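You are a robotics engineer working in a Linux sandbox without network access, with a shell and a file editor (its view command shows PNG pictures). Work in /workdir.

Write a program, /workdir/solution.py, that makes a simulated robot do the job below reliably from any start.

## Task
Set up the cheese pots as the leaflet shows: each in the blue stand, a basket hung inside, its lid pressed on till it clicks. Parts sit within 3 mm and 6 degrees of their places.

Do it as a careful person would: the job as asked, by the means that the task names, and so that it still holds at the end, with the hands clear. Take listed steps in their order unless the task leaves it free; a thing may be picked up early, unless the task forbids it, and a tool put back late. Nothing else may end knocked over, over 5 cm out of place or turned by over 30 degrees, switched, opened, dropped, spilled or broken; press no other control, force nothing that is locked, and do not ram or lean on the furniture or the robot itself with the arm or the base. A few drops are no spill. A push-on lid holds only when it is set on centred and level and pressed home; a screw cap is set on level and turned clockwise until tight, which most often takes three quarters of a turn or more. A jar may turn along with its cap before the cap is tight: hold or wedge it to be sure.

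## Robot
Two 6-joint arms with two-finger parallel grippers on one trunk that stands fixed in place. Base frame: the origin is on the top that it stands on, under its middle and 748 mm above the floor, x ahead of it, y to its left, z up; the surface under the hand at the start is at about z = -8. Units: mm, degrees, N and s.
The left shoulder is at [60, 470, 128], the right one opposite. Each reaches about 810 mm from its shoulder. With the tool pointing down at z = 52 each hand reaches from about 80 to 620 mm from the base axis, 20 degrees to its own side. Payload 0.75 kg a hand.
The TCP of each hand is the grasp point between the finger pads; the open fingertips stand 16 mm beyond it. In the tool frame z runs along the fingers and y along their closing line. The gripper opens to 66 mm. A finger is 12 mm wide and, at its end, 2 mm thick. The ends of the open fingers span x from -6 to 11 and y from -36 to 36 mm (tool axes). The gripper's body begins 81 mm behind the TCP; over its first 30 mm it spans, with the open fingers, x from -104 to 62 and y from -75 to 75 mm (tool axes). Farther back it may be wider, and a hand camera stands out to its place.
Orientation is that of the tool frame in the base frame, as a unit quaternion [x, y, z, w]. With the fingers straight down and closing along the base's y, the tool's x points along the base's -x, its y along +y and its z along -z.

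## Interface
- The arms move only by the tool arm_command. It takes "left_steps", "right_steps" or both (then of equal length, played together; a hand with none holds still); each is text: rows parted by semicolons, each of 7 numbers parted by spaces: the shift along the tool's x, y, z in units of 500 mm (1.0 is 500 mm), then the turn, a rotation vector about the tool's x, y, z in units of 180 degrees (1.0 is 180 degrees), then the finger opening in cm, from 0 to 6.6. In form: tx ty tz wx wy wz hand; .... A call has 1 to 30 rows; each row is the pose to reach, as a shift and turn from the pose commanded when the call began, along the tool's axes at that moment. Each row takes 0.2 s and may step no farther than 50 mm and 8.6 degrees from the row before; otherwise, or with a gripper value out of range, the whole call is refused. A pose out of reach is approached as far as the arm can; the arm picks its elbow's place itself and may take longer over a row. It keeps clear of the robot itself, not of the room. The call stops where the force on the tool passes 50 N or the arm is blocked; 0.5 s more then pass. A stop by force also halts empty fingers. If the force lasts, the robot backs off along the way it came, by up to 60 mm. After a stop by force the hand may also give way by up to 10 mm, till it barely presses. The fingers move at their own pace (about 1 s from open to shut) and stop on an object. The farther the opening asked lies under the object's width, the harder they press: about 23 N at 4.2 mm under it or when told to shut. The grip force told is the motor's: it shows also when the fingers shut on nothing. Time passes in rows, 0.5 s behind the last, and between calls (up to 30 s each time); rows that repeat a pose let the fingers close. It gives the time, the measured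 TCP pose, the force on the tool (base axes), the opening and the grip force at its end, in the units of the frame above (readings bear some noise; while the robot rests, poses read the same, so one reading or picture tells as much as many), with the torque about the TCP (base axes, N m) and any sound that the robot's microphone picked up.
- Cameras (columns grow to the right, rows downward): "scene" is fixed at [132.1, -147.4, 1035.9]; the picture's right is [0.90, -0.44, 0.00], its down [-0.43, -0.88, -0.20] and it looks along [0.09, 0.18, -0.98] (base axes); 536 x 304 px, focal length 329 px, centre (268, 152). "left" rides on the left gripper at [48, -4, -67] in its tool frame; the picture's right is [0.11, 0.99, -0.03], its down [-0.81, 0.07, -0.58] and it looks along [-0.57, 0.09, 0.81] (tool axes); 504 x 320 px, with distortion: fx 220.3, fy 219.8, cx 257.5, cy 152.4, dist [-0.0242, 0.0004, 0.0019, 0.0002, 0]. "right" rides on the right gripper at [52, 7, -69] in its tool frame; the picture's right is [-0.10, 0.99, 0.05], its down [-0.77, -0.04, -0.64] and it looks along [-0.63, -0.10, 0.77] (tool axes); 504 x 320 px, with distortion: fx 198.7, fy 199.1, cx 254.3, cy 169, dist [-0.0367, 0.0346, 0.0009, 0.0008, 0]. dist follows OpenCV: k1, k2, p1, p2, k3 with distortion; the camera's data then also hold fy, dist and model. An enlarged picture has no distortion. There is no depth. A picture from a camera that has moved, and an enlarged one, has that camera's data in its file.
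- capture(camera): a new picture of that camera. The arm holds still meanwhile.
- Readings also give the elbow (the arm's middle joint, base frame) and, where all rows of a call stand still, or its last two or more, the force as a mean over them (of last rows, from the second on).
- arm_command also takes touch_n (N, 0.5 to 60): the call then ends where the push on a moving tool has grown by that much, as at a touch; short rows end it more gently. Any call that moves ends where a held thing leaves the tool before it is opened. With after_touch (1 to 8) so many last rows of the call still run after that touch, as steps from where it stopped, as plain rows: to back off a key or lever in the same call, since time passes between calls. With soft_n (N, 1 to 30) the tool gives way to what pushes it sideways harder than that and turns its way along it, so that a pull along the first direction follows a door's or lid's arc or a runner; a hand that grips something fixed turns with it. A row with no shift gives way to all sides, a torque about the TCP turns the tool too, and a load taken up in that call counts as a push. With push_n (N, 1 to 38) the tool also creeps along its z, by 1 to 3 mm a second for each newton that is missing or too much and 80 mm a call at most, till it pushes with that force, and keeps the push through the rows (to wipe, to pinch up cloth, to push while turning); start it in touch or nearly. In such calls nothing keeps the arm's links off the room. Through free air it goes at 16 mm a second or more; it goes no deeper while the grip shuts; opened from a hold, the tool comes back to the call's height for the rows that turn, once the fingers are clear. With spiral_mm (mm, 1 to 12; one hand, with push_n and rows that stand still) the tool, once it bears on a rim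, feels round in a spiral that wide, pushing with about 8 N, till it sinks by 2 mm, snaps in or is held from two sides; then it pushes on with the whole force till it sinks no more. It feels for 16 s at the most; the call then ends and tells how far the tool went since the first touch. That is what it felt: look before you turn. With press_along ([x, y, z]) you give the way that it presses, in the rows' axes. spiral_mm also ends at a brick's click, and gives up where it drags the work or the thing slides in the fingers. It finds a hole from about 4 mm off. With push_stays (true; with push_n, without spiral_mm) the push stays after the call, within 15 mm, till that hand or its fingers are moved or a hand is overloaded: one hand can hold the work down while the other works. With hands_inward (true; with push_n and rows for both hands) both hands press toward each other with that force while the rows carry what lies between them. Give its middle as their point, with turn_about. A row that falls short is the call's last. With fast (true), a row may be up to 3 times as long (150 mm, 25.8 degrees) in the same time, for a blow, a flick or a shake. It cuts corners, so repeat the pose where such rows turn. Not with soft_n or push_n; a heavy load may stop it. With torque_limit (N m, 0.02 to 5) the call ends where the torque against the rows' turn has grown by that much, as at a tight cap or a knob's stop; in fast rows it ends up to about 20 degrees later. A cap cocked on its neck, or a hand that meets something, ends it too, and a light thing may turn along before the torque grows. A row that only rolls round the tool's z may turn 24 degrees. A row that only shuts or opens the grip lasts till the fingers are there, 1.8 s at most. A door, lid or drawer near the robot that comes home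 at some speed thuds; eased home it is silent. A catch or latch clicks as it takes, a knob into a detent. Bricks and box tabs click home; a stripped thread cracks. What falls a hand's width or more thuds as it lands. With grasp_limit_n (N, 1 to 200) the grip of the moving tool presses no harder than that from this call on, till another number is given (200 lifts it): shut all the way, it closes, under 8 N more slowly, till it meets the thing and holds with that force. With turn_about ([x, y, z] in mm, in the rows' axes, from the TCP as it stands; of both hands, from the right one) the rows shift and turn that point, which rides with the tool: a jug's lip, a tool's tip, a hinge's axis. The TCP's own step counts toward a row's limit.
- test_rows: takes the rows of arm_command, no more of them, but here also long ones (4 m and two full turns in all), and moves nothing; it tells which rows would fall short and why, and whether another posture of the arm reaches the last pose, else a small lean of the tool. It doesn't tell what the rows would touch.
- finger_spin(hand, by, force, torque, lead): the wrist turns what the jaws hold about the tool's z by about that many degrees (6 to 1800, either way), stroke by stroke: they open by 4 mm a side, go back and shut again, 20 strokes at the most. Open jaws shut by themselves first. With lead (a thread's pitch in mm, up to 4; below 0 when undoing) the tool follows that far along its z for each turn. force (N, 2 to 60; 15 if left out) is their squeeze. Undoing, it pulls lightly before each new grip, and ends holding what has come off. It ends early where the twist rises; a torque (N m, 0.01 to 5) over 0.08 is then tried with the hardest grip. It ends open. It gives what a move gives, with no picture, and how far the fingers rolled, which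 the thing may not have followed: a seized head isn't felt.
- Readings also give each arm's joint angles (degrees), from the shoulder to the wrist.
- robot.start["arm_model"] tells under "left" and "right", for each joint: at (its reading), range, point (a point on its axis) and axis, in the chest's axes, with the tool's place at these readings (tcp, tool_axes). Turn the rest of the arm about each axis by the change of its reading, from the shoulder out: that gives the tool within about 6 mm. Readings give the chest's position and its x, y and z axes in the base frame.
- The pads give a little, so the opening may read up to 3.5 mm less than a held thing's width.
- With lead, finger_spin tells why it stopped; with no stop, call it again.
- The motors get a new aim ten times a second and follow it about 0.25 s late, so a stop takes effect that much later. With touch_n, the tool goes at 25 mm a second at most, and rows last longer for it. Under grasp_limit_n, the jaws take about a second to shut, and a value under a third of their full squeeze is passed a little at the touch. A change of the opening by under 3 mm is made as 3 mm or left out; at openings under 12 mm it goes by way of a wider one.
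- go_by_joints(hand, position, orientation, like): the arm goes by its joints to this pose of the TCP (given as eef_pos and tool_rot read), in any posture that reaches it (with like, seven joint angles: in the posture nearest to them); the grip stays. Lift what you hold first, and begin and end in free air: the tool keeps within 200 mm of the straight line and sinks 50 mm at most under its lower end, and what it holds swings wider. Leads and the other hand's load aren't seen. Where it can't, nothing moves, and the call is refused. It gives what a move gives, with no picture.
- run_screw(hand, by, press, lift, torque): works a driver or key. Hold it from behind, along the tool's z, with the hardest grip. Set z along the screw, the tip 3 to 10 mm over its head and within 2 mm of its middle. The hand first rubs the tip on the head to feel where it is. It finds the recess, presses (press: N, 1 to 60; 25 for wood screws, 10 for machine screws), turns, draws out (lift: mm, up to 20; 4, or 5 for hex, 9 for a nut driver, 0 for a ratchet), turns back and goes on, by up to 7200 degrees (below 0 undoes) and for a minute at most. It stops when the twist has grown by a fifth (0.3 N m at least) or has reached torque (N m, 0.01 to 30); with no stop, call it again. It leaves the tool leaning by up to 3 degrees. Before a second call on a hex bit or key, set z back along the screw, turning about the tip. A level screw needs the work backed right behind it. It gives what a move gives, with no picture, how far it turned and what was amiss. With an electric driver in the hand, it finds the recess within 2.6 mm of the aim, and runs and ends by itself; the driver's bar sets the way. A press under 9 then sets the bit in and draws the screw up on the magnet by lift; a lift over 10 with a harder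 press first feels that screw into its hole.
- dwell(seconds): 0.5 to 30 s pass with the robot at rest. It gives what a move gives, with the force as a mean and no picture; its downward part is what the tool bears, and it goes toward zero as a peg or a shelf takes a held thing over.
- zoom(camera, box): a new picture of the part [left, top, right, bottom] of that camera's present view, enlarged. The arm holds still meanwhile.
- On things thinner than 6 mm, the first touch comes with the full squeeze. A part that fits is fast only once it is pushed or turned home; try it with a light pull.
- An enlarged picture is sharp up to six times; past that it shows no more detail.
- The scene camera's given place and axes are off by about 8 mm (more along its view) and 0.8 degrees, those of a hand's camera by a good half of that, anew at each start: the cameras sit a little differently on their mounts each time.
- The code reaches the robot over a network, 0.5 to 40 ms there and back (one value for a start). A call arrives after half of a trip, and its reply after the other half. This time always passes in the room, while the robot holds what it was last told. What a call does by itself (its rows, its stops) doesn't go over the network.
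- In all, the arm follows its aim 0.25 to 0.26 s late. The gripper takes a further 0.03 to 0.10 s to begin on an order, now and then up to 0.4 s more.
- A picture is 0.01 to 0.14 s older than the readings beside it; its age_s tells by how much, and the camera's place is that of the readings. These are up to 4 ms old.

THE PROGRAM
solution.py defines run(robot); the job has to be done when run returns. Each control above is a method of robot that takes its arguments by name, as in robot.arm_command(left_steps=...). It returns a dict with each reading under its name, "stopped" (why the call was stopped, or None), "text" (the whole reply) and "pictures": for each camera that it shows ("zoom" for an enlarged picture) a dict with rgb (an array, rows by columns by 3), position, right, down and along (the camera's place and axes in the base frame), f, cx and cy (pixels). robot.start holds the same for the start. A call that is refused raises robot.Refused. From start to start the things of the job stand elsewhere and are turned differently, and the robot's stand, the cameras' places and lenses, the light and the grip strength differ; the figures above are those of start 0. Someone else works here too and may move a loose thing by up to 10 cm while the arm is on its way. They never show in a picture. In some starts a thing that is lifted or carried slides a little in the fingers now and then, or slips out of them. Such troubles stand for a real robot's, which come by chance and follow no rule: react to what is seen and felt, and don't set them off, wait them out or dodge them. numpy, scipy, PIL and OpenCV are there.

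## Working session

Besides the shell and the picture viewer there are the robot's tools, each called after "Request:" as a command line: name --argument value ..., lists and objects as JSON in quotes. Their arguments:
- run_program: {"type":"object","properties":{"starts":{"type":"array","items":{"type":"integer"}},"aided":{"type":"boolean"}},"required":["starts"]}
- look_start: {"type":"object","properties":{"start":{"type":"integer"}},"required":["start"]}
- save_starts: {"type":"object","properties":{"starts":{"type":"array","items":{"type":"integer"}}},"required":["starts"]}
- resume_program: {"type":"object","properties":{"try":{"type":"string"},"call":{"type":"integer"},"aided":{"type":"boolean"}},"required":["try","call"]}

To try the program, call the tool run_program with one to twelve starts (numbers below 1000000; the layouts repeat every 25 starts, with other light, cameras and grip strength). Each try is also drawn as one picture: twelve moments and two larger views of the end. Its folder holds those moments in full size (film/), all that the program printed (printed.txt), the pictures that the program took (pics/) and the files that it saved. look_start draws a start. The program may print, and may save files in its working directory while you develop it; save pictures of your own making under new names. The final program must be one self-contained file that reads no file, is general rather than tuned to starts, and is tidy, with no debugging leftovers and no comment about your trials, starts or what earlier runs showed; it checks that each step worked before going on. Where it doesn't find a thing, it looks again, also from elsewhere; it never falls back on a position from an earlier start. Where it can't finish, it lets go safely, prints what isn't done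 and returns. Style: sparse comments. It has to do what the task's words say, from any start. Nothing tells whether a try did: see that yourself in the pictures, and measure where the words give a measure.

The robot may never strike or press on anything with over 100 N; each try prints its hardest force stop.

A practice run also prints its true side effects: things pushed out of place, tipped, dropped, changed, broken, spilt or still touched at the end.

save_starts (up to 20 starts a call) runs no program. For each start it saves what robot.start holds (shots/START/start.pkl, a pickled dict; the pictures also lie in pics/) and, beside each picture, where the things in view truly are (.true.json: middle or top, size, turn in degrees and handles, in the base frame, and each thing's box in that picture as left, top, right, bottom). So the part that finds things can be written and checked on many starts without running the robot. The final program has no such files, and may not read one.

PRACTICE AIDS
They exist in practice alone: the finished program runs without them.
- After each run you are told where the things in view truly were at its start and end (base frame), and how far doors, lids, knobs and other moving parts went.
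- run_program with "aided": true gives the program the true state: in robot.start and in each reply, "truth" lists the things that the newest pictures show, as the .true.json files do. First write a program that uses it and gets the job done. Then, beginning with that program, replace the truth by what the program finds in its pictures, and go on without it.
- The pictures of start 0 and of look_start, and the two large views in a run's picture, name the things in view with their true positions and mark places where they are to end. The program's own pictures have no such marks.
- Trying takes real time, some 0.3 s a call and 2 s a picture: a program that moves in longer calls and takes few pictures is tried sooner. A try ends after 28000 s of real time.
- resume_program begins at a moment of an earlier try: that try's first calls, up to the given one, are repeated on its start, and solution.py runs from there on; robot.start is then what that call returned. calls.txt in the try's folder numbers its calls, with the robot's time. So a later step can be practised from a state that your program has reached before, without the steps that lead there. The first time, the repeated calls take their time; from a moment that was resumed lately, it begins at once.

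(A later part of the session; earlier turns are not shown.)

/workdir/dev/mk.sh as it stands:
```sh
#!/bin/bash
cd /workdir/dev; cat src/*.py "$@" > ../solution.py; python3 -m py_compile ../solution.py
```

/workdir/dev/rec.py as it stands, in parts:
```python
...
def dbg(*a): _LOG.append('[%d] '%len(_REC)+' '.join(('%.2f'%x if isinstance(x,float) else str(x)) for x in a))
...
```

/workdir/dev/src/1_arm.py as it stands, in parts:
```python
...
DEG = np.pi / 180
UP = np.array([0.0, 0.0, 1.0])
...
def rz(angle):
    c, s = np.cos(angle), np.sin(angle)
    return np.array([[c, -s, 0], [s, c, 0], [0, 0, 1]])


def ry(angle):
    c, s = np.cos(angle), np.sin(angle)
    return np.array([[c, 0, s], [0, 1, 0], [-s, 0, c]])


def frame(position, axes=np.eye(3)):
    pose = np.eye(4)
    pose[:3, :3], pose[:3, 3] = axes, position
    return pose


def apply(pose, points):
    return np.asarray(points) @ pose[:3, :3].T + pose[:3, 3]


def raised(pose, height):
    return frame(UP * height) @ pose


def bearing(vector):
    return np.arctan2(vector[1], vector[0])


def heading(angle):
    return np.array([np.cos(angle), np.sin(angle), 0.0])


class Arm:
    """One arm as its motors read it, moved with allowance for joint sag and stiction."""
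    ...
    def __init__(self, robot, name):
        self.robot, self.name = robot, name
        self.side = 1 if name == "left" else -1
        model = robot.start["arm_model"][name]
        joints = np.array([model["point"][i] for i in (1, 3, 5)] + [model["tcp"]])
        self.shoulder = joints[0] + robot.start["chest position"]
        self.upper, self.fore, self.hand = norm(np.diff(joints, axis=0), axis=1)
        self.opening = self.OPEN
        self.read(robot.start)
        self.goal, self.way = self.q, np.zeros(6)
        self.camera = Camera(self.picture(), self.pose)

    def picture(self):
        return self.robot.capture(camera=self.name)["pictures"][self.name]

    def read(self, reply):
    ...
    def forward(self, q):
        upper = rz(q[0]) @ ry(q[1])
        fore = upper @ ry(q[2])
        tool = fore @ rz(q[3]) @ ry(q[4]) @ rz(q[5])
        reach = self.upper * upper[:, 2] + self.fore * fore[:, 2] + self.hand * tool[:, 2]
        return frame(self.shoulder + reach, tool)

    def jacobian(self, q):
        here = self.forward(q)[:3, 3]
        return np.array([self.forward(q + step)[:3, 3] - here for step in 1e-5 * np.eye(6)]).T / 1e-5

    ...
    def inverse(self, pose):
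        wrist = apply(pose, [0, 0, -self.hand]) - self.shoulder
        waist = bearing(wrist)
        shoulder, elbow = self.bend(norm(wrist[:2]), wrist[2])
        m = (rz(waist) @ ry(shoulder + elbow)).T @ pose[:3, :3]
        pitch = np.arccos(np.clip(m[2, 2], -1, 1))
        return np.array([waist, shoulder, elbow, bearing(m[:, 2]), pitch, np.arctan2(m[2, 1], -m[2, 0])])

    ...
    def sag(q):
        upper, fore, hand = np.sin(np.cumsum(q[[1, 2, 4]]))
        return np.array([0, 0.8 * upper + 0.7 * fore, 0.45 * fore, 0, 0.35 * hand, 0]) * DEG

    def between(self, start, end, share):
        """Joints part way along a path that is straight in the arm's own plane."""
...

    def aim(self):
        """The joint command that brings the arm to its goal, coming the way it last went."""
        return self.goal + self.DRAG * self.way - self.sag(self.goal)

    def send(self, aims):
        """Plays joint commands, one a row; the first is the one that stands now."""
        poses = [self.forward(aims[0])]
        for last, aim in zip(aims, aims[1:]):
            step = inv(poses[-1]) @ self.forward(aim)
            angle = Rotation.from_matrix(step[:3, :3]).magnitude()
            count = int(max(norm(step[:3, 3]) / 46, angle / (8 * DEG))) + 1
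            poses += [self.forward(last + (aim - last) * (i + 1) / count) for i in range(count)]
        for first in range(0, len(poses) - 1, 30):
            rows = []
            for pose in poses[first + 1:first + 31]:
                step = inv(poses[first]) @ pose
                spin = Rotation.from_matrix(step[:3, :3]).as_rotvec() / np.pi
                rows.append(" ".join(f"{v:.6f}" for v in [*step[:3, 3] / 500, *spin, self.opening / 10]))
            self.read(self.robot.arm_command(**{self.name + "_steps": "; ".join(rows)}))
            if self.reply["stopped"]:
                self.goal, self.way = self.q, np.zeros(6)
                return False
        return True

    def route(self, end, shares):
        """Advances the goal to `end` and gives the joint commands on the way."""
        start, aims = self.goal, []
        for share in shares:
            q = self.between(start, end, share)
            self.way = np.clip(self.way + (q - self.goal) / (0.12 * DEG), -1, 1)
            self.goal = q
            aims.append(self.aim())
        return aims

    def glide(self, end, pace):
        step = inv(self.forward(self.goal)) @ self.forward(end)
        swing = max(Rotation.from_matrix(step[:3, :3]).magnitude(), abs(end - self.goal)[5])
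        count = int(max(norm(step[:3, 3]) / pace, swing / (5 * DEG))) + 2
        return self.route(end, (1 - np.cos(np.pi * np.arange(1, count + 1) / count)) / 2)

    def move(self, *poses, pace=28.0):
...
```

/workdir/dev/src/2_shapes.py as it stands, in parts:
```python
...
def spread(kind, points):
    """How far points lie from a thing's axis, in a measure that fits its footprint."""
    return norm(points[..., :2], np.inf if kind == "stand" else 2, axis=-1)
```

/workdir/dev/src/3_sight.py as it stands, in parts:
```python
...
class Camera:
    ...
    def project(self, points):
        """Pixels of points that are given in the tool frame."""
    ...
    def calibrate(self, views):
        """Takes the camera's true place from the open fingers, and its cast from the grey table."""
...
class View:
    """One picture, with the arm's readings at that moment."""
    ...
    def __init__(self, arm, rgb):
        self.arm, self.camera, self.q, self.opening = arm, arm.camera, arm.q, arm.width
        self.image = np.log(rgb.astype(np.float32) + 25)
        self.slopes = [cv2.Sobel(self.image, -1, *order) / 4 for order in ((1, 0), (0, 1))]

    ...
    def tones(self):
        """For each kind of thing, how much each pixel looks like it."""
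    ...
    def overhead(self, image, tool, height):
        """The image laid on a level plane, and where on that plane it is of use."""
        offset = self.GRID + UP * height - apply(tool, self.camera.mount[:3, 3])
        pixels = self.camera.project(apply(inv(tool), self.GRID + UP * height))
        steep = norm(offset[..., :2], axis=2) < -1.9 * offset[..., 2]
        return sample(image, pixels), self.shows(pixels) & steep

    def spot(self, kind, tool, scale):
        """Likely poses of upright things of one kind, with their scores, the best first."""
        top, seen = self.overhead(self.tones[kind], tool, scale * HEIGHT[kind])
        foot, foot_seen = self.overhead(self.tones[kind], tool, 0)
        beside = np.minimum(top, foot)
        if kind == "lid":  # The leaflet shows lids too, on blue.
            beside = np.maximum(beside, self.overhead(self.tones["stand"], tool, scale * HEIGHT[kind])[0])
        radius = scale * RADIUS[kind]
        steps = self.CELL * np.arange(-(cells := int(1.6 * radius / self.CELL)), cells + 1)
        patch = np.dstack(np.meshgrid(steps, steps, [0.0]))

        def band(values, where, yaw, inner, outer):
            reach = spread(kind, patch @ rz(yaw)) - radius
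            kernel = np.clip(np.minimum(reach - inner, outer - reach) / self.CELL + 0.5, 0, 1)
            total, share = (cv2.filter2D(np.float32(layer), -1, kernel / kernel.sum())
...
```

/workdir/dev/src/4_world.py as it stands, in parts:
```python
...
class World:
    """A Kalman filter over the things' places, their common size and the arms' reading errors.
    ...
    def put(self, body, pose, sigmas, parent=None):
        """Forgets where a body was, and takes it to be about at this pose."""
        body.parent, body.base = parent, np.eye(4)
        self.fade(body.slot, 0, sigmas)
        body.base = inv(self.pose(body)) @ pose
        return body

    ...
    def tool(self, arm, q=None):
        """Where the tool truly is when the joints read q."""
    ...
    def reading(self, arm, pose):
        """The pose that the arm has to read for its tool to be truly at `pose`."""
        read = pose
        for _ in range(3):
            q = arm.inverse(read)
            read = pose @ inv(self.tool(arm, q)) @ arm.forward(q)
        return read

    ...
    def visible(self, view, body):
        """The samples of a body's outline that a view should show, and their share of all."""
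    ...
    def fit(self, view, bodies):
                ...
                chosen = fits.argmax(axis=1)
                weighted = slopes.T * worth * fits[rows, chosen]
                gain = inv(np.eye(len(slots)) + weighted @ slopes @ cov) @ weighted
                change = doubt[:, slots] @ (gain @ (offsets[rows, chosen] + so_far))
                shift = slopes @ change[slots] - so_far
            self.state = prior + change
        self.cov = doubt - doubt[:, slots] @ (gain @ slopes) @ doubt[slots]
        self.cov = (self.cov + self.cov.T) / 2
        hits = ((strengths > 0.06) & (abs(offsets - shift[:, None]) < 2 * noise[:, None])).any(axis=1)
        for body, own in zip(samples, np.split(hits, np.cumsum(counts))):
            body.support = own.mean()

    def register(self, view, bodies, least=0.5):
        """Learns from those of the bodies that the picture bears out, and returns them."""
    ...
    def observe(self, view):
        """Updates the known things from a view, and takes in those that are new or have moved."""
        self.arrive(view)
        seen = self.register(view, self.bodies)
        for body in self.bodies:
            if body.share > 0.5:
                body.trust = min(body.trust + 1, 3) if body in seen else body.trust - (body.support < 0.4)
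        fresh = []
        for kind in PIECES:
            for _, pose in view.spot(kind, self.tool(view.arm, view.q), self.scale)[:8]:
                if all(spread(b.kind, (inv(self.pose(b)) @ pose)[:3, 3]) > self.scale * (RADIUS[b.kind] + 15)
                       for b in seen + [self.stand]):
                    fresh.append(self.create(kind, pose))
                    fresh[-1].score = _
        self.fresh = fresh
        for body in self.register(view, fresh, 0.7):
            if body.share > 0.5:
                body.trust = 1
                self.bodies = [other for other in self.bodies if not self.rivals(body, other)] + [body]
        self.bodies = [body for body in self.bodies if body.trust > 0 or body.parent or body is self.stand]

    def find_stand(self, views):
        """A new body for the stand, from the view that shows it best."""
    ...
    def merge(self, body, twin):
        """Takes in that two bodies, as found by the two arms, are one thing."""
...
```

View /workdir/dev/t.png

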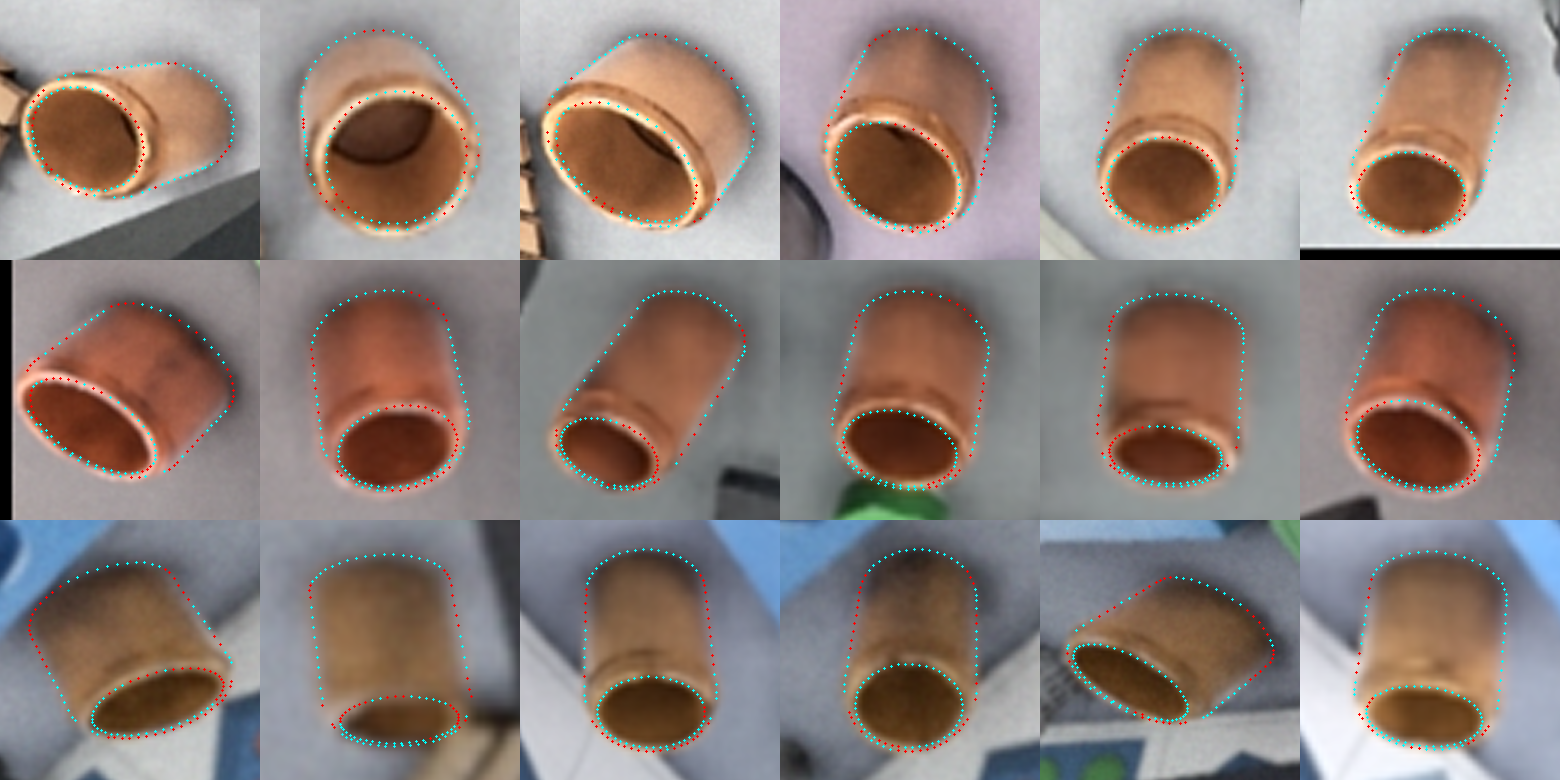

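```bash
cd /workdir/dev && python3 - <<'E'
p='src/3_sight.py'; s=open(p).read()
s=s.replace("""        self.slopes = [cv2.Sobel(self.image, -1,""","""        vivid = 2 * self.image - self.image.mean(axis=2, keepdims=True)
        self.slopes = [cv2.Sobel(vivid, -1,""")
s=s.replace("""            beside = np.maximum(beside, self.overhead(self.tones["stand"], tool, scale * HEIGHT[kind])[0])""","""            beside += 1.5 * self.overhead(self.tones["stand"], tool, scale * HEIGHT[kind])[0]""")
open(p,'w').write(s)
p='src/4_world.py'; s=open(p).read()
s=s.replace("(strengths > 0.06)","(strengths > 0.08)").replace("self.register(view, fresh, 0.7)","self.register(view, fresh, 0.66)")
s=s.replace("""body.parent or body is self.stand]
""","""body.parent or body is self.stand]
        return seen
""")
open(p,'w').write(s)
p='src/1_arm.py'; s=open(p).read()
a=s.index("    def aim(self)")
s=s[:a]+'''    def aim(self):
        """The joint command that brings the arm to its goal, coming the way it last went."""
        return self.goal + self.DRAG * self.way - self.sag(self.goal)

    def rebase(self, share=1.0):
        """Takes the standing command to mean the place that the arm has really got to."""
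        self.goal = self.goal + share * (self.q - self.goal)
        self.command = self.aim()

    def send(self, aims):
        """Plays joint commands, one a row; false if the call was stopped."""
        poses = [self.forward(self.command)]
        for aim in aims:
            step = inv(poses[-1]) @ self.forward(aim)
            angle = Rotation.from_matrix(step[:3, :3]).magnitude()
            count = int(max(norm(step[:3, 3]) / 46, angle / (8 * DEG))) + 1
            poses += [self.forward(q) for q in np.linspace(self.command, aim, count + 1)[1:]]
            self.command = aim
        for first in range(0, len(poses) - 1, 30):
            rows = []
            for pose in poses[first + 1:first + 31]:
                step = inv(poses[first]) @ pose
                spin = Rotation.from_matrix(step[:3, :3]).as_rotvec() / np.pi
                rows.append(" ".join(f"{v:.6f}" for v in [*step[:3, 3] / 500, *spin, self.opening / 10]))
            self.read(self.robot.arm_command(**{self.name + "_steps": "; ".join(rows)}))
            if self.reply["stopped"]:
                self.way = np.zeros(6)
                self.rebase()
                return False
        return True

    def route(self, end, shares):
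        """Advances the goal to `end` and gives the joint commands on the way."""
        start, aims = self.goal, []
        for share in shares:
            q = self.between(start, end, share)
            self.way = np.clip(self.way + (q - self.goal) / (0.12 * DEG), -1, 1)
            self.goal = q
            aims.append(self.aim())
        return aims

    def glide(self, end, pace):
        step = inv(self.forward(self.goal)) @ self.forward(end)
        swing = max(Rotation.from_matrix(step[:3, :3]).magnitude(), abs(end - self.goal)[5])
        count = int(max(norm(step[:3, 3]) / pace, swing / (5 * DEG))) + 2
        return self.route(end, (1 - np.cos(np.pi * np.arange(1, count + 1) / count)) / 2)

    def move(self, *poses, pace=28.0):
        """Goes through the poses at about `pace` mm a row."""
        aims = [aim for pose in poses for aim in self.glide(self.inverse(pose), pace)]
        return self.send(aims + aims[-1:])

    def shift(self, step, pace):
        return self.move(frame(step) @ self.forward(self.goal), pace=pace)

    def settle(self, pose, share):
        """Comes down on a pose in free air, every joint always from the same side.

        Sticking joints jump past small corrections, but they repeat a run-up well.
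        """
        aims = self.glide(self.inverse(raised(pose, 16)) + self.SWING, 20)
        aims += self.route(self.inverse(pose), np.linspace(0, 1, 7))
        self.way[self.SWING != 0] = 0
        went = self.send(aims + aims[-1:] * 2 + [self.aim()])
        self.rebase(share)
        return went

    def grip(self, opening):
        self.opening = float(np.clip(opening, 0, self.OPEN))
        self.send([self.command] * 2)
'''
s=s.replace("""        self.goal, self.way = self.q, np.zeros(6)
        self.camera""","""        self.goal, self.way = self.q, np.zeros(6)
        self.rebase()
        self.camera""")
open(p,'w').write(s)
E
cat > src/5_plan.py <<'E'


PINCH = np.array([1.0, 0.0, 11.0])
PINCH_HEIGHT = {"pot": 41.0, "basket": 45.0, "lid": 13.0}
SEAT = {"pot": 7.0, "basket": 29.0, "lid": 60.0}
BRINK = {"pot": 28.0, "basket": 69.0, "lid": 79.0}


def pinch_pose(point, yaw, pitch):
    """The tool pose that pinches at a point, the fingers leaning by `pitch` toward `yaw`."""
    return frame(point, rz(yaw) @ ry(np.pi - pitch)) @ frame(-PINCH)


def vantage(arm, inward, reach, height, pitch):
    """A tool pose by its bearing and distance from the shoulder; angles in degrees."""
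    yaw = -arm.side * inward * DEG
    return frame(arm.shoulder * [1, 1, 0] + reach * heading(yaw) + height * UP, rz(yaw) @ ry(np.pi - pitch * DEG))


class Planner:
    """Chooses grasps and paths that keep clear of the things on the table."""

    # Balls (x, y, z, radius) round one finger, measured from its pad, and round the gripper's body.
    FINGER = np.array([(1.5, 2, 11, 5), (0.5, 4, 1, 7), (-1, 8, -14, 11), (-5, 12, -35, 18), (-8, 14, -60, 25)])
    HAND = np.array([(52, 0, -76, 22), (40, 0, -105, 25), (0, 50, -105, 28), (0, -50, -105, 28),
                     (-35, 0, -115, 35), (-75, 0, -128, 32), (0, 0, -160, 45), (0, 0, -200, 45)])
    PITCHES = np.array([-20, -10, 0, 8, 15, 21, 27, 33, 39, 45]) * DEG
    SKEWS = np.array([0, 20, -20, 40, -40, 65, -65, 90, -90]) * DEG

    def __init__(self, world, arms):
        self.world, self.arms = world, arms

    def obstacles(self, skip=()):
        """Upright shapes as (kind, pose from the world, radius, height)."""
        world = self.world
        posts = [(0, 0, 52, 45), (0, 0, 34, 900), (-50, 0, 34, 900)]
        posts += [(*arm.shoulder[:2], *size) for arm in self.arms for size in ((62, 90), (50, 170))]
        shapes = [("post", frame([-x, -y, 0]), radius, height) for x, y, radius, height in posts]
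        return shapes + [(b.kind, inv(world.pose(b)), world.scale * RADIUS[b.kind], world.scale * HEIGHT[b.kind])
                         for b in world.bodies if b not in skip and not isinstance(b.parent, Arm)]

    def balls(self, arm, pose, load=()):
        finger = self.FINGER + [0, arm.OPEN / 2, 0, 0]
        own = np.vstack([finger, finger * [1, -1, 1, 1], self.HAND, *load])
        q = arm.inverse(pose)
        forearm = np.outer([60, 120, 180], rz(q[0]) @ ry(q[1] + q[2]) @ -UP) + apply(pose, [0, 0, -arm.hand])
        return np.vstack([apply(pose, own[:, :3]), forearm]), np.r_[own[:, 3], 35, 35, 35]

    @staticmethod
    def clearance(centres, radii, obstacles):
        gaps = []
        for kind, back, radius, height in obstacles:
            local = apply(back, centres)
            gaps.append(np.hypot((spread(kind, local) - radius).clip(0), (local[:, 2] - height).clip(0)) - radii)
        return np.min(gaps)

    def grasps(self, arm, point, skip=()):
        """For each pitch, the cost and the yaw of the best way to pinch at a point."""
        obstacles = self.obstacles(skip)
        natural = bearing(point - arm.shoulder)
        # The leaflet leans away from the robot, somewhere beyond the stand and the part.
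        leaflet = max(point[0] + 40, self.world.place(self.world.stand)[0] + 130)
        costs = np.full((len(self.PITCHES), len(self.SKEWS)), np.inf)
        for (i, pitch), (j, skew) in itertools.product(enumerate(self.PITCHES), enumerate(self.SKEWS)):
            pose = pinch_pose(point, natural + skew, pitch)
            if arm.reaches(pose) and arm.reaches(raised(pose, 135 - point[2])):
                centres, radii = self.balls(arm, pose)
                gap = self.clearance(centres, radii, obstacles)
                overhang = np.max(centres[:, 0] - 0.5 * centres[:, 2] + 1.1 * radii) - leaflet
                if gap > 0:
                    costs[i, j] = ((pitch / (15 * DEG)) ** 2 + (pitch / (24 * DEG)) ** 6 + abs(skew) / (30 * DEG)
                                   + max(0, 10 - gap) ** 2 / 3 + max(0, overhang + 12) / 5)
        return costs.min(axis=1), natural + self.SKEWS[costs.argmin(axis=1)]

    def path(self, arm, start, end, load=()):
        """Poses that lead up, across and down, as low as is safe and round the camera mast."""
        obstacles = self.obstacles()
        reaches = [norm((pose[:3, 3] - arm.shoulder)[:2]) for pose in (start, end)]
        options = []
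        for tuck, rise in itertools.product((None, min(reaches), 250), range(0, 121, 15)):
            height = max(start[2, 3], end[2, 3]) + rise
            corners = [raised(pose, height - pose[2, 3]) for pose in (start, end)]
            corners[1:1] = [frame((tuck - reach) * heading(bearing(pose[:3, 3] - arm.shoulder))) @ pose
                            for pose, reach in zip(corners, reaches) if tuck and reach > tuck]
            joints = [arm.inverse(pose) for pose in corners]
            swept = [self.balls(arm, arm.forward(arm.between(a, b, share)), load)
                     for a, b in zip(joints, joints[1:]) for share in np.linspace(0, 1, 24)]
            gap = self.clearance(*map(np.concatenate, zip(*swept)), obstacles)
            options.append((gap, corners))
            if gap > 11:
                break
        poses = [start, *max(options, key=lambda option: round(option[0]))[1], end]
        return [b for a, b in zip(poses, poses[1:]) if norm(a - b) > 1e-6]
E
cat > src/6_job.py <<'E'


class Setback(Exception):
    """A step did not work out; the job looks again and goes on from what it sees."""


class Job:
    PARK = (0, 220, 220, 0)
    SURVEY = [(5, 240, 260, -15), (55, 240, 260, -15), (105, 240, 260, -15), (90, 240, 270, 20),
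              (65, 260, 270, 22), (42, 260, 270, 20), (12, 240, 270, 15)]

    def __init__(self, robot):
        self.arms = [Arm(robot, name) for name in ("left", "right")]
        self.world = World(self.arms)
        self.planner = Planner(self.world, self.arms)
        self.active = None

    def look(self, arm):
        view = View(arm, arm.picture()["rgb"])
        snap(self, view)
        seen = self.world.observe(view)
        note(self, view)
        return seen

    def parts(self, kind, parent=None):
        return [body for body in self.world.bodies if body.kind == kind and body.parent is parent]

    def hole(self, index, height):
        return apply(self.world.pose(self.world.stand), self.world.scale * (HOLES[index] + height * UP))

    def travel(self, arm, pose):
        world = self.world
        if self.active not in (None, arm):
            self.travel(self.active, vantage(self.active, *self.PARK))
        self.active = arm
        load = [np.c_[apply(inv(world.tool(arm)) @ world.pose(body), world.scale * RADIUS[body.kind] * AROUND[::4]),
                      np.zeros(12)] for body in world.bodies if body.parent is arm]
        path = self.planner.path(arm, world.tool(arm, arm.goal), pose, load)
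        if not arm.move(*(world.reading(arm, pose) for pose in path)):
            raise Setback(arm.reply["stopped"])

    def peer(self, arm, point, back=130, height=230, aside=0):
        """A pose from which the camera looks down on a point, well short of it."""
        offset = point - arm.shoulder
        reach = np.clip(norm(offset[:2]) - back, 200, 480)
        pitch = np.arctan2(norm(offset[:2]) - reach + 50, height + 70) / DEG - 22
        return vantage(arm, aside - arm.side * bearing(offset) / DEG, reach, height, np.clip(pitch, -15, 25))

    def survey(self):
        world, views = self.world, []
        for arm in self.arms:
            arm.move(raised(arm.pose, max(0, 200 - arm.pose[2, 3])), vantage(arm, *self.PARK))
        for arm in self.arms:
            own = []
            for spot in self.SURVEY:
                arm.move(vantage(arm, *spot))
                own.append(View(arm, arm.picture()["rgb"]))
            arm.camera.calibrate(own)
            views += own
        rough = World(self.arms)
        stand = rough.find_stand(views)
        for arm in self.arms:
            own = []
            for back, height in ((150, 230), (70, 170)):
                self.travel(arm, self.peer(arm, rough.place(stand), back, height))
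                own.append(View(arm, arm.picture()["rgb"]))
            found = world.find_stand(own)
            if world.stand:
                world.merge(world.stand, found)
            else:
                world.stand, world.bodies = found, [found]
            views += own
        for view in sorted(views, key=lambda view: -world.visible(view, world.stand)[1]):
            world.observe(view)
            note(self, view)

    def choose(self, kind):
        """The next move: a part, its hole, the arm, and the grasp's pitch and yaws."""
        world, planner = self.world, self.planner
        parts = sorted(self.parts(kind), key=lambda body: -body.trust)
        holes = sorted(set(range(4)) - {body.hole for body in self.parts(kind, world.stand)})
        parts = parts[:len(holes)]
        rise = UP * world.scale * PINCH_HEIGHT[kind]
        picks = {(arm, part): planner.grasps(arm, world.place(part) + rise, [part])
                 for arm in self.arms for part in parts}
        puts = {(arm, hole): planner.grasps(arm, self.hole(hole, SEAT[kind]) + rise,
                                            [body for body in world.bodies if body.hole == hole])
                for arm in self.arms for hole in holes}
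        moves = {}
        for part, hole in itertools.product(parts, holes):
            costs = np.array([picks[arm, part][0] + puts[arm, hole][0] for arm in self.arms])
            side, lean = np.unravel_index(costs.argmin(), costs.shape)
            arm = self.arms[side]
            moves[part, hole] = (min(costs.min(), 60), part, hole, arm, planner.PITCHES[lean],
                                 picks[arm, part][1][lean], puts[arm, hole][1][lean])
        best = min(([moves[pair] for pair in zip(parts, order)] for order in itertools.permutations(holes)),
                   key=lambda plan: sum(move[0] for move in plan))
        return min(best, key=lambda move: (move[0] >= 60, move[3] is not self.active, -move[4]))

    def align(self, arm, target, tolerance):
        """Settles where `target()` wants the tool, looking each time; gives what is left to go."""
        for attempt in range(6):
            if not arm.settle(self.world.reading(arm, target()), 0.7 if attempt else 1.0):
                raise Setback(arm.reply["stopped"])
            self.look(arm)
            pose = target()
            miss = apply(pose, PINCH) - apply(self.world.tool(arm), PINCH)
            across = miss @ pose[:3, 1]
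            dbg('align', attempt, miss @ rz(bearing(pose[:3, 1]) - np.pi / 2), 'read', (self.world.reading(arm, pose) - arm.pose)[:3, 3])
            if abs(across) < tolerance * (1 + 0.1 * attempt) and norm(miss[:2]) < 2.5:
                break
        arm.rebase()
        return miss

    def pick(self, arm, part, yaw, pitch):
        world, kind = self.world, part.kind

        def grasp(above):
            return pinch_pose(world.place(part) + UP * (world.scale * PINCH_HEIGHT[kind] + above), yaw, pitch)

        depth = world.scale * (HEIGHT[kind] - PINCH_HEIGHT[kind]) + 15
        self.travel(arm, grasp(depth + 35))
        if part not in self.look(arm):
            part.trust = 0
            raise Setback(f"the {kind} has moved")
        width = 2 * world.scale * RADIUS[kind]
        miss = self.align(arm, lambda: grasp(depth), np.clip((arm.OPEN - width) / 4, 0.5, 1.5))
        arm.shift(miss - depth * UP, 5)
        self.look(arm)
        dbg('down', (inv(world.tool(arm)) @ grasp(0))[:3, 3], arm.force)
        arm.grip(0)
        dbg('grip', arm.width, width)
        if abs(arm.width + 1.5 - width) > 4:
            arm.grip(arm.OPEN)
            arm.shift(UP * (depth + 20), 8)
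            raise Setback(f"missed the {kind}")
        place, closing = world.place(part), world.tool(arm)[:3, 1]
        place += closing * ((world.tool(arm)[:3, 3] - place) @ closing)
        world.put(part, frame(place, rz(yaw)), [1.5, 0.7, 1.5, 1, 2, 0], arm)
        arm.shift(UP * 30, 8)
        self.look(arm)
        dbg('held', world.state[part.slot], part.support, arm.width)

    def insert(self, arm, part, hole, yaw):
        world, kind = self.world, part.kind

        def over(above):
            hold = inv(world.pose(part)) @ world.tool(arm)
            return frame(self.hole(hole, BRINK[kind]) + UP * above, rz(yaw)) @ hold

        self.travel(arm, over(22))
        self.look(arm)
        dbg('held', world.state[part.slot], part.support, arm.width)
        miss = self.align(arm, lambda: over(7), 0.8)
        depth = world.scale * (BRINK[kind] - SEAT[kind]) + 7
        arm.shift(miss - depth * UP, 4)
        self.look(arm)
        dbg('in', (world.place(part) - self.hole(hole, SEAT[kind])) @ rz(yaw), 'held', world.state[part.slot], arm.force)
        if kind == "lid":
            press_test(self, arm, part, hole, yaw)
        arm.grip(arm.OPEN)
        part.hole = hole
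        world.put(part, frame(self.hole(hole, SEAT[kind])), [0.8, 0.8, 2, 1.5, 1.5, 0], world.stand)
        arm.shift(UP * 70, 8)
        self.look(arm)
        dbg('placed', kind, world.state[part.slot], part.support)

    def run(self):
        self.survey()
        for kind in PIECES:
            for _ in range(6):
                if len(self.parts(kind, self.world.stand)) == 4 or not self.parts(kind):
                    break
                cost, part, hole, arm, pitch, pick_yaw, put_yaw = self.choose(kind)
                dbg('MOVE', kind, cost, self.world.place(part), hole, arm.name, pitch / DEG, pick_yaw / DEG, put_yaw / DEG)
                if cost >= 60:
                    return
                try:
                    self.pick(arm, part, pick_yaw, pitch)
                    self.insert(arm, part, hole, put_yaw)
                except Setback as setback:
                    dbg('SETBACK', setback)
                    if part.parent is arm:
                        return
        self.travel(self.active, vantage(self.active, *self.PARK))


def run(robot):
    Job(robot).run()
E
cat > hooks.py <<'E'

def snap(job,view):
    W=job.world; _SNAP.setdefault('looks',{})[len(_REC)]=dict(arm=view.arm.name,mount=view.camera.mount.copy(),cast=view.camera.cast,before=_pic(W,view))
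def _pic(W,view): return dict(scale=W.scale,tool=W.tool(view.arm,view.q),bodies=[(b.kind,W.pose(b),b.support,b.share,b.trust,type(b.parent).__name__) for b in W.bodies],pix=[(b.kind,view.camera.project(apply(inv(W.tool(view.arm,view.q))@W.pose(b),W.scale*W.visible(view,b)[0][:,:3])).astype(np.float32)) for b in W.bodies])
def note(job,view):
    W=job.world
    if len(_REC) in _SNAP.get('looks',{}): _SNAP['looks'][len(_REC)]['after']=_pic(W,view)
    dbg('  look',view.arm.name[0],'%.3f %.1f'%tuple(W.state[:2]),W.state[W.play[view.arm]].round(1),' '.join('%s%s%d/%d'%(b.kind[0],{'Arm':'^','Body':'_'}.get(type(b.parent).__name__,''),b.support*100,b.share*10) for b in W.bodies if b.support))
E
cat > x_press.py <<'E'

KP=np.array([430,265,227,10,37,10])*1000.
def press_test(job,arm,part,hole,yaw):
    W=job.world; c0=arm.command; J=arm.jacobian(arm.q); p0=arm.pose[:3,3]; last=0
    for F in (10,20,30,40,50):
        arm.send([c0+J.T@[0,0,-f]/KP for f in np.linspace(last,F,4)[1:]]+[c0+J.T@[0,0,-F]/KP]*2); last=F
        dbg('press',F,(arm.pose[:3,3]-p0)@rz(yaw),arm.force@rz(yaw),arm.width)
        if arm.reply['stopped']: return
    job.look(arm); dbg('pressed', (W.place(part) - job.hole(hole, SEAT['lid'])) @ rz(yaw), 'held', W.state[part.slot])
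    arm.send([c0+J.T@[0,0,-f]/KP for f in np.linspace(last,0,6)[1:]])
    dbg('press',0,(arm.pose[:3,3]-p0)@rz(yaw),arm.force@rz(yaw),arm.width)
E
./mk.sh hooks.py x_press.py rec.py; OMP_NUM_THREADS=1 python3 t4.py | cut -c1-200
```

```text
_start1 left 0.96 0.99; _start1 right 0.96 0.94; n 13 13 false [] trust 3323333333211 err 3.5 7.0 zoom 1.005 scale 0.990/1.005 13s
start12 left 1.00 1.00; start12 right 0.99 1.00; n 12 12 false [('pot', 3, [143.0, 24.0])] trust 333233333333 err 0.8 1.8 zoom 1.002 scale 0.926/0.935 13s
start14 left None; start14 right 0.93 0.99; n 13 13 false [] trust 3333333333333 err 1.0 2.2 zoom 1.000 scale 0.919/0.924 13s
start16 left 0.98 0.75; start16 right 0.98 0.93; n 13 13 false [] trust 3333333332233 err 0.7 1.2 zoom 1.001 scale 1.006/1.016 12s
start18 left 0.95 0.95; start18 right 0.92 0.69; n 12 13 false [] trust 333333333233 err 1.0 2.0 zoom 1.002 scale 0.948/0.957 13s
_start2 left 0.99 0.85; _start2 right 0.92 0.71; n 13 13 false [] trust 3333333333333 err 0.8 1.1 zoom 1.002 scale 1.024/1.033 13s
start20 left 1.00 0.52; start20 right 0.95 0.84; n 12 13 false [] trust 333333331221 err 1.1 1.7 zoom 0.996 scale 0.983/0.984 13s
start22 left 0.97 1.00; start22 right 0.92 0.95; n 12 13 false [] trust 333333332333 err 1.6 2.2 zoom 1.006 scale 1.019/1.033 12s
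_start3 left 0.97 0.83; _start3 right 0.94 1.00; n 13 13 false [] trust 3333333332333 err 1.4 2.3 zoom 1.003 scale 1.029/1.043 13s
_start8 left 0.91 0.85; _start8 right 0.96 0.90; n 13 13 false [] trust 3333333323221 err 0.5 1.0 zoom 1.000 scale 1.004/1.016 13s
('fresh', 'basket', np.False_) 304 [0.02 0.07 0.13 0.22 0.32 0.47 0.64]
('fresh', 'basket', np.True_) 41 [0.68 0.74 0.81 0.86 0.89 0.98 0.98]
('fresh', 'lid', np.False_) 54 [0.   0.22 0.33 0.4  0.5  0.6  0.75]
('fresh', 'lid', np.True_) 46 [0.   0.06 0.9  0.95 0.97 1.   1.  ]
('fresh', 'pot', np.False_) 290 [0.03 0.11 0.18 0.23 0.29 0.36 0.76]
('fresh', 'pot', np.True_) 44 [0.18 0.6  0.8  0.86 0.87 0.94 0.97]
('known', 'basket', np.True_) 130 [0.43 0.71 0.78 0.84 0.87 0.93 1.  ]
('known', 'lid', np.False_) 1 [0.33 0.33 0.33 0.33 0.33 0.33 0.33]
('known', 'lid', np.True_) 201 [0.79 0.87 0.94 0.97 0.98 1.   1.  ]
('known', 'pot', np.False_) 5 [0.64 0.66 0.7  0.75 0.79 0.83 0.83]
('known', 'pot', np.True_) 134 [0.52 0.65 0.76 0.82 0.89 0.97 0.99]
('known', 'stand', np.True_) 79 [0.88 0.89 0.93 0.96 0.98 0.99 1.  ]
('score', 'basket', np.False_) 304 [0.3  0.31 0.36 0.44 0.55 0.73 0.97]
('score', 'basket', np.True_) 41 [0.33 0.4  0.53 0.67 0.78 0.95 1.06]
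('score', 'lid', np.False_) 54 [0.3  0.33 0.44 0.53 0.57 0.67 0.71]
('score', 'lid', np.True_) 46 [0.32 0.42 0.92 0.95 0.97 0.98 0.98]
('score', 'pot', np.False_) 290 [0.3  0.32 0.43 0.63 0.83 0.94 1.  ]
('score', 'pot', np.True_) 44 [0.42 0.54 0.84 0.91 0.96 0.98 0.98]
```

Request:
run_program --starts '[0]' --aided true

```text
start 0: the program ran to its end; ended at 507 s after 307 calls; force stops 0; side effects: none; picture: runs/012_start0/film.png
truly, at the start (base frame, mm): blue stoneware stand middle [300.0, 3.0, 5.0], turned -85.0 degrees; brown cheese pot middle [477.0, 78.0, 22.0], turned -50.0 degrees; white draining basket middle [480.0, 10.0, 16.0], turned -44.0 degrees; brown cheese pot middle [183.0, -162.0, 22.0], turned -21.0 degrees; white draining basket middle [330.0, 276.0, 16.0], turned 0.0 degrees; brown cheese pot middle [300.0, 172.0, 22.0], turned 24.0 degrees; white draining basket middle [167.0, 238.0, 16.0], turned -125.0 degrees; brown cheese pot middle [285.0, -334.0, 22.0], turned -157.0 degrees; white draining basket middle [255.0, -156.0, 16.0], turned 170.0 degrees; green lid middle [479.0, 205.0, 2.0], turned 131.0 degrees; green lid middle [254.0, 267.0, 2.0], turned -89.0 degrees; green lid middle [486.0, -81.0, 2.0], turned -66.0 degrees; green lid middle [468.0, -262.0, 2.0], turned -111.0 degrees; cheese pot leaflet middle [658.0, 41.0, 134.0], turned -86.0 degrees
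truly, at the end (base frame, mm): blue stoneware stand middle [301.0, 5.0, 5.0], turned -84.0 degrees; brown cheese pot middle [253.0, 44.0, 32.0], turned -68.0 degrees; brown cheese pot middle [343.0, -35.0, 38.0], turned -54.0 degrees; brown cheese pot middle [337.0, 57.0, 38.0], turned 16.0 degrees; brown cheese pot middle [261.0, -42.0, 32.0], turned -119.0 degrees; green lid middle [332.0, 66.0, 71.0], turned 107.0 degrees; green lid middle [261.0, -42.0, 65.0], turned -107.0 degrees; green lid middle [334.0, -38.0, 70.0], turned -71.0 degrees; green lid middle [253.0, 44.0, 65.0], turned -66.0 degrees; white whey tray middle [604.0, 519.0, 3.0], turned -86.0 degrees; draining rack middle [650.0, -424.0, 2.0], turned -87.0 degrees
```

```bash
cd /workdir && grep -v look runs/012_start0/dbg.txt | cut -c1-130 | head -150
```

```text
[41] MOVE pot 0.00 [ 184.2 -160.     0. ] 1 right 0.00 68.16 56.51
[45] align 0 [-0.32 -1.52  2.05] read [ 1.29 -0.84  2.04]
[47] align 1 [ 0.05 -0.36 -0.41] read [ 0.4  -0.07 -0.43]
[49] down [-0.01 -0.25  0.13] [-0.6  1.3  2.2]
[50] grip 56.20 56.16
[52] held [-0.27  0.04 -0.1  -0.32 -0.31  0.  ] 0.99 56.20
[54] held [-0.34 -0.   -0.21 -0.35 -0.22  0.  ] 0.95 56.20
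[56] align 0 [-0.4   0.05 -0.06] read [-0.31 -0.33 -0.06]
[58] in [ 0.71 -0.12  3.5 ] held [-0.35  0.03 -0.26 -0.26 -0.21  0.  ] [-0.2  0.6  6.8]
[61] placed pot [ 0.23 -0.48  4.02 -0.71  0.01  0.  ] 0.94
[61] MOVE pot 0.00 [ 285.87 -333.22    0.  ] 0 right 0.00 31.18 64.61
[65] align 0 [0.08 0.65 0.82] read [-0.35  0.55  0.83]
[67] down [ 1.59  0.51 -0.53] [1.  0.  1.1]
[68] grip 55.70 56.17
[70] held [ 0.4   0.18  0.1   0.21 -0.32  0.  ] 0.91 55.70
[72] held [ 0.26  0.16  0.26  0.09 -0.23  0.  ] 0.90 55.70
[74] align 0 [ 0.43 -1.32 -1.4 ] read [ 1.43 -0.18 -1.42]
[76] align 1 [-0.12  0.44 -0.75] read [-0.44  0.09 -0.75]
[78] in [ 0.48 -0.51  3.04] held [ 0.1   0.14  0.39 -0.   -0.14  0.  ] [-1.4  0.4  5.9]
[81] placed pot [ 0.44 -0.24  3.61 -0.21 -0.2   0.  ] 0.94
[81] MOVE pot 0.57 [478.61  76.84   0.  ] 3 left 8.00 -43.21 -65.48
[86] align 0 [-0.45 -2.08 -2.67] read [-1.72 -1.24 -2.64]
[88] align 1 [0.8  0.83 1.44] read [1.15 0.08 1.45]
[90] down [-0.18  0.98  1.64] [ 0.6 -2.2  1.1]
[91] grip 55.90 56.17
[93] held [-0.14  0.16 -0.32 -0.13 -0.05  0.  ] 0.88 55.90
[95] held [-0.14  0.16 -0.2  -0.05 -0.07  0.  ] 0.93 55.90
[97] align 0 [ 0.18 -0.68  0.55] read [-0.56 -0.4   0.53]
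[99] in [0.6  0.35 3.45] held [-0.18  0.19 -0.09  0.02 -0.09  0.  ] [-0.9  2.7  5.7]
[102] placed pot [ 0.63 -0.27  3.56 -0.12 -0.36  0.  ] 0.97
[102] MOVE pot 0.00 [303.05 171.59   0.  ] 2 left 0.00 -50.85 -56.34
[106] align 0 [ 0.04  0.36 -0.4 ] read [ 0.3   0.13 -0.36]
[108] down [-0.17  0.17 -0.28] [ 1.2 -0.1  1.5]
[109] grip 54.30 56.19
[111] held [ 0.    0.29  0.33 -0.02 -0.32  0.  ] 0.96 54.30
[113] held [-0.07  0.31  0.38  0.03 -0.27  0.  ] 0.88 54.30
[115] align 0 [-0.42 -0.34  0.57] read [-0.51  0.16  0.57]
[117] in [0.09 0.25 3.75] held [-0.13  0.3   0.45  0.04 -0.26  0.  ] [0.9 0.5 7.4]
[120] placed pot [ 0.15  0.49  4.98  0.23 -0.26  0.  ] 0.92
[120] MOVE basket 4.82 [481.77   9.15   0.  ] 0 left 21.00 -47.54 -68.44
[124] align 0 [ 1.37 -1.62 -1.04] read [-0.29 -2.07 -1.06]
[126] align 1 [-1.07  0.02 -0.  ] read [-0.69  0.82  0.01]
[128] down [-0.71  0.28  0.51] [0.8 0.7 0.3]
[129] grip 48.30 48.85
[131] held [ 0.99 -0.02 -0.22  0.04 -0.24  0.  ] 0.92 48.30
[133] held [ 0.97 -0.03 -0.22  0.01 -0.25  0.  ] 0.94 48.30
[135] align 0 [ 0.72 -0.17  0.2 ] read [ 0.1  -0.72  0.21]
[137] in [0.75 0.29 4.68] held [ 1.04 -0.02 -0.27 -0.01 -0.3   0.  ] [-0.4  2.   5.4]
[140] placed basket [ 0.09 -0.03  3.51 -0.73 -0.16  0.  ] 0.98
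[140] MOVE basket 0.00 [170.6  238.24   0.  ] 2 left 0.00 -64.50 -56.32
[144] align 0 [-0.67 -0.19  1.46] read [-0.45  0.53  1.46]
[146] down [-0.83  0.13  1.04] [-0.1 -1.2  2.3]
[147] grip 48.50 48.87
[149] held [ 0.73  0.1   0.2   0.29 -0.25  0.  ] 0.84 48.50
[151] held [ 0.66  0.13  0.28  0.32 -0.29  0.  ] 0.89 48.50
[153] align 0 [-0.13  1.29 -2.55] read [ 1.01  0.84 -2.56]
[155] align 1 [0.66 0.19 1.64] read [ 0.5  -0.45  1.63]
[157] in [0.83 0.76 3.59] held [ 0.62  0.18  0.35  0.39 -0.35  0.  ] [0.7 0.1 3.4]
[160] placed basket [ 0.49 -0.39  3.94 -0.06  0.65  0.  ] 0.90
[160] MOVE basket 0.00 [333.38 275.05   0.  ] 3 left 0.00 -35.51 -65.45
[164] align 0 [ 1.41  0.68 -0.69] read [ 1.52 -0.24 -0.7 ]
[166] down [0.64 0.64 0.22] [ 1.  -0.8  2.9]
[167] grip 48.30 48.90
[169] held [ 0.48  0.03 -0.04 -0.1  -0.43  0.  ] 0.84 48.30
[171] held [ 0.41  0.02  0.12 -0.08 -0.47  0.  ] 0.89 48.30
[173] align 0 [-0.57 -0.27 -0.32] read [-0.43  0.38 -0.33]
[175] in [0.38 0.07 3.26] held [ 0.41  0.03  0.19 -0.05 -0.56  0.  ] [ 0.9 -0.5  6.2]
[178] placed basket [ 0.18 -0.34  2.93 -0.25 -0.01  0.  ] 0.86
[178] MOVE basket 0.00 [ 256.74 -155.34    0.  ] 1 right 0.00 57.98 56.45
[183] align 0 [-0.36 -0.52 -0.23] read [ 0.26 -0.63 -0.23]
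[185] down [ 0.   -0.45  0.18] [-0.6  1.   2. ]
[186] grip 47.90 48.91
[188] held [ 0.06 -0.15  0.48 -0.17 -0.81  0.  ] 0.79 47.90
[190] held [-0.06 -0.15  0.52 -0.18 -0.68  0.  ] 0.79 47.90
[192] align 0 [-0.16  0.73 -3.84] read [-0.69  0.31 -3.86]
[194] in [1.29 1.08 4.14] held [-0.14 -0.16  0.58 -0.22 -0.65  0.  ] [ 0.7  1.6 11.4]
[197] placed basket [ 0.34  0.41  3.5  -0.26  0.23  0.  ] 0.88
[197] MOVE lid 0.57 [487.17 -81.54   0.  ] 1 right 8.00 42.28 56.44
[201] align 0 [ 1.27 -0.19  4.54] read [1.01 0.68 4.54]
[203] down [ 1.11 -0.15  1.85] [0.7 1.4 2.2]
[204] grip 57.40 57.85
[206] held [-0.09 -0.09 -0.12 -0.1   0.01  0.  ] 1.00 57.40
[208] held [-0.16  0.01 -0.02 -0.1   0.27  0.  ] 0.96 57.40
[210] align 0 [-0.79 -0.04 -1.1 ] read [-0.48 -0.76 -1.11]
[212] in [ 0.85 -0.09  5.46] held [-0.24  0.05  0.1   0.09  0.54  0.  ] [-0.3  0.6  9.5]
[213] REPLY {'heard': 'snap'}
[213] press 10 [-0.78 -0.03 -1.19] [ 2.25  0.28 16.52] 57.40
[214] press 20 [-0.87 -0.23 -1.22] [ 2.48 -0.05 23.45] 57.40
[215] press 30 [-1.56 -0.29 -1.6 ] [ 1.12 -0.11 30.28] 57.40
[216] press 40 [-13.72  -0.01 -35.33] [ 6.33 -0.15 22.1 ] 53.80
[217] press 50 [-19.66  -1.08 -46.11] [ 6.74 -1.25 22.64] 50.00
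[218] pressed [-21.26  -0.25 -39.64] held [-0.23  0.05  0.09  0.09  0.54  0.  ]
[219] press 0 [ -9.15  -1.06 -24.63] [ 0.33 -1.22 -3.1 ] 50.00
[222] placed lid [-0.68 -1.01 -2.09 -0.13  0.13  0.  ] 0.70
[222] MOVE lid 0.00 [ 468.41 -262.08    0.  ] 3 right 0.00 26.97 69.08
[226] align 0 [-1.28 -0.38  2.55] read [-1.   -1.    2.51]
[228] down [ 1.36 -0.42  1.2 ] [0.2 1.4 2.3]
[229] grip 57.40 57.86
[231] held [ 0.39 -0.09 -0.25  0.37 -0.31  0.  ] 1.00 57.40
[233] held [ 0.32 -0.07 -0.09  0.47 -0.33  0.  ] 0.98 57.40
[235] align 0 [ 0.03  1.9  -3.41] read [-1.81  0.76 -3.4 ]
[237] align 1 [ 0.4  -1.   -0.38] read [ 1.11  0.01 -0.38]
[239] align 2 [-0.17 -0.2   1.56] read [ 0.17 -0.18  1.57]
[241] in [ 1.73 -0.24  4.81] held [ 0.25 -0.07  0.05  0.46 -0.22  0.  ] [0.7 2.9 6.1]
[242] REPLY {'heard': 'snap'}
[242] press 10 [-0.52  0.01 -1.1 ] [ 1.18 -0.13 12.95] 57.40
[243] press 20 [-0.74 -0.04 -1.2 ] [ 2.71 -0.31 22.23] 57.40
[244] press 30 [-1.34 -0.63 -6.22] [ 1.39 -1.11 28.12] 58.10
[245] press 40 [ -6.91  -0.14 -29.69] [ 2.65 -1.06 21.63] 54.90
[246] press 50 [-12.03  -0.32 -45.02] [ 2.57 -1.1  21.98] 54.50
[247] pressed [-11.89   0.46 -39.33] held [ 0.25 -0.07  0.05  0.46 -0.21  0.  ]
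[248] press 0 [ -5.84  -0.82 -24.69] [ 0.   0.  -3.4] 54.50
[251] placed lid [-0.31 -0.65  3.6   0.61 -0.31  0.  ] 1.00
[251] MOVE lid 0.00 [257.15 266.42   0.  ] 0 left 0.00 -45.93 -68.43
[256] align 0 [0.95 0.62 0.85] read [ 1.13 -0.23  0.85]
[258] down [-0.91  0.38 -0.65] [ 0.3 -0.5  1.5]
[259] grip 57.40 57.87
[261] held [ 0.19  0.17 -0.08  0.13 -0.08  0.  ] 1.00 57.40
[263] held [ 0.24  0.21 -0.11  0.01 -0.13  0.  ] 1.00 57.40
[265] align 0 [-0.82 -2.51 -3.2 ] read [-2.65 -0.25 -3.17]
[267] align 1 [0.67 1.22 1.73] read [ 1.36 -0.15  1.73]
[269] align 2 [ 0.33  0.26 -0.46] read [ 0.36 -0.19 -0.46]
[271] in [ 3.1   0.16 18.4 ] held [ 0.24  0.26 -0.14  0.04 -0.23  0.  ] [ 0.5 -1.4 17.5]
[272] REPLY {'heard': 'snap'}
[272] press 10 [ -3.28   1.07 -17.96] [ 1.42  1.29 12.1 ] 57.40
[273] press 20 [ -3.77   1.49 -18.55] [-1.99  0.99 20.52] 57.40
[274] press 30 [ -4.69   1.52 -26.77] [ 0.65  1.4  24.44] 57.20
[275] press 40 [ -4.78   1.43 -26.88] [ 2.74  1.1  32.05] 57.20
[276] press 50 [ -4.79   1.47 -27.  ] [ 3.27  0.77 40.47] 57.20
[277] pressed [-2.72  1.5  -8.68] held [ 0.24  0.26 -0.14  0.04 -0.23  0.  ]
[278] press 0 [ -4.44   1.33 -27.06] [-2.01  0.36  0.9 ] 57.20
[281] placed lid [0. 0. 0. 0. 0. 0.] 0.38
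[281] MOVE lid 0.00 [481.51 203.04   0.  ] 2 left 0.00 -32.36 -56.30
[285] align 0 [ 1.15 -1.14  0.58] read [ 0.36 -1.59  0.59]
[287] down [0.33 0.17 0.56] [-1.1  1.2  1.9]
[288] grip 57.40 57.87
[290] held [ 0.33  0.29 -0.16  0.34  0.02  0.  ] 0.98 57.40
[292] held [ 0.35  0.25 -0.17  0.15  0.07  0.  ] 0.98 57.40
[294] align 0 [-1.95 -0.13 -0.4 ] read [-1.17  1.51 -0.38]
[296] in [ 5.61 -0.01 18.51] held [ 0.37  0.25 -0.21  0.23  0.04  0.  ] [ 0.7  0.  16.9]
[297] press 10 [ -1.67   0.14 -14.79] [ 3.2   0.75 15.06] 57.00
[298] press 20 [ -1.86   0.24 -16.19] [ 6.3   1.25 23.75] 57.00
[299] press 30 [ -7.75   2.03 -33.18] [ 4.32  1.57 20.  ] 55.70
[300] press 40 [-10.34   1.58 -40.49] [ 8.41  1.54 22.75] 54.90
[301] press 50 [-16.91   1.61 -55.91] [ 8.5   1.52 21.9 ] 54.70
[302] pressed [-14.09   1.38 -37.55] held [ 0.37  0.25 -0.21  0.23  0.04  0.  ]
[303] press 0 [-11.75   0.84 -39.01] [ 1.58 -0.33 -5.  ] 54.50
[306] placed lid [0. 0. 0. 0. 0. 0.] 0.28
```

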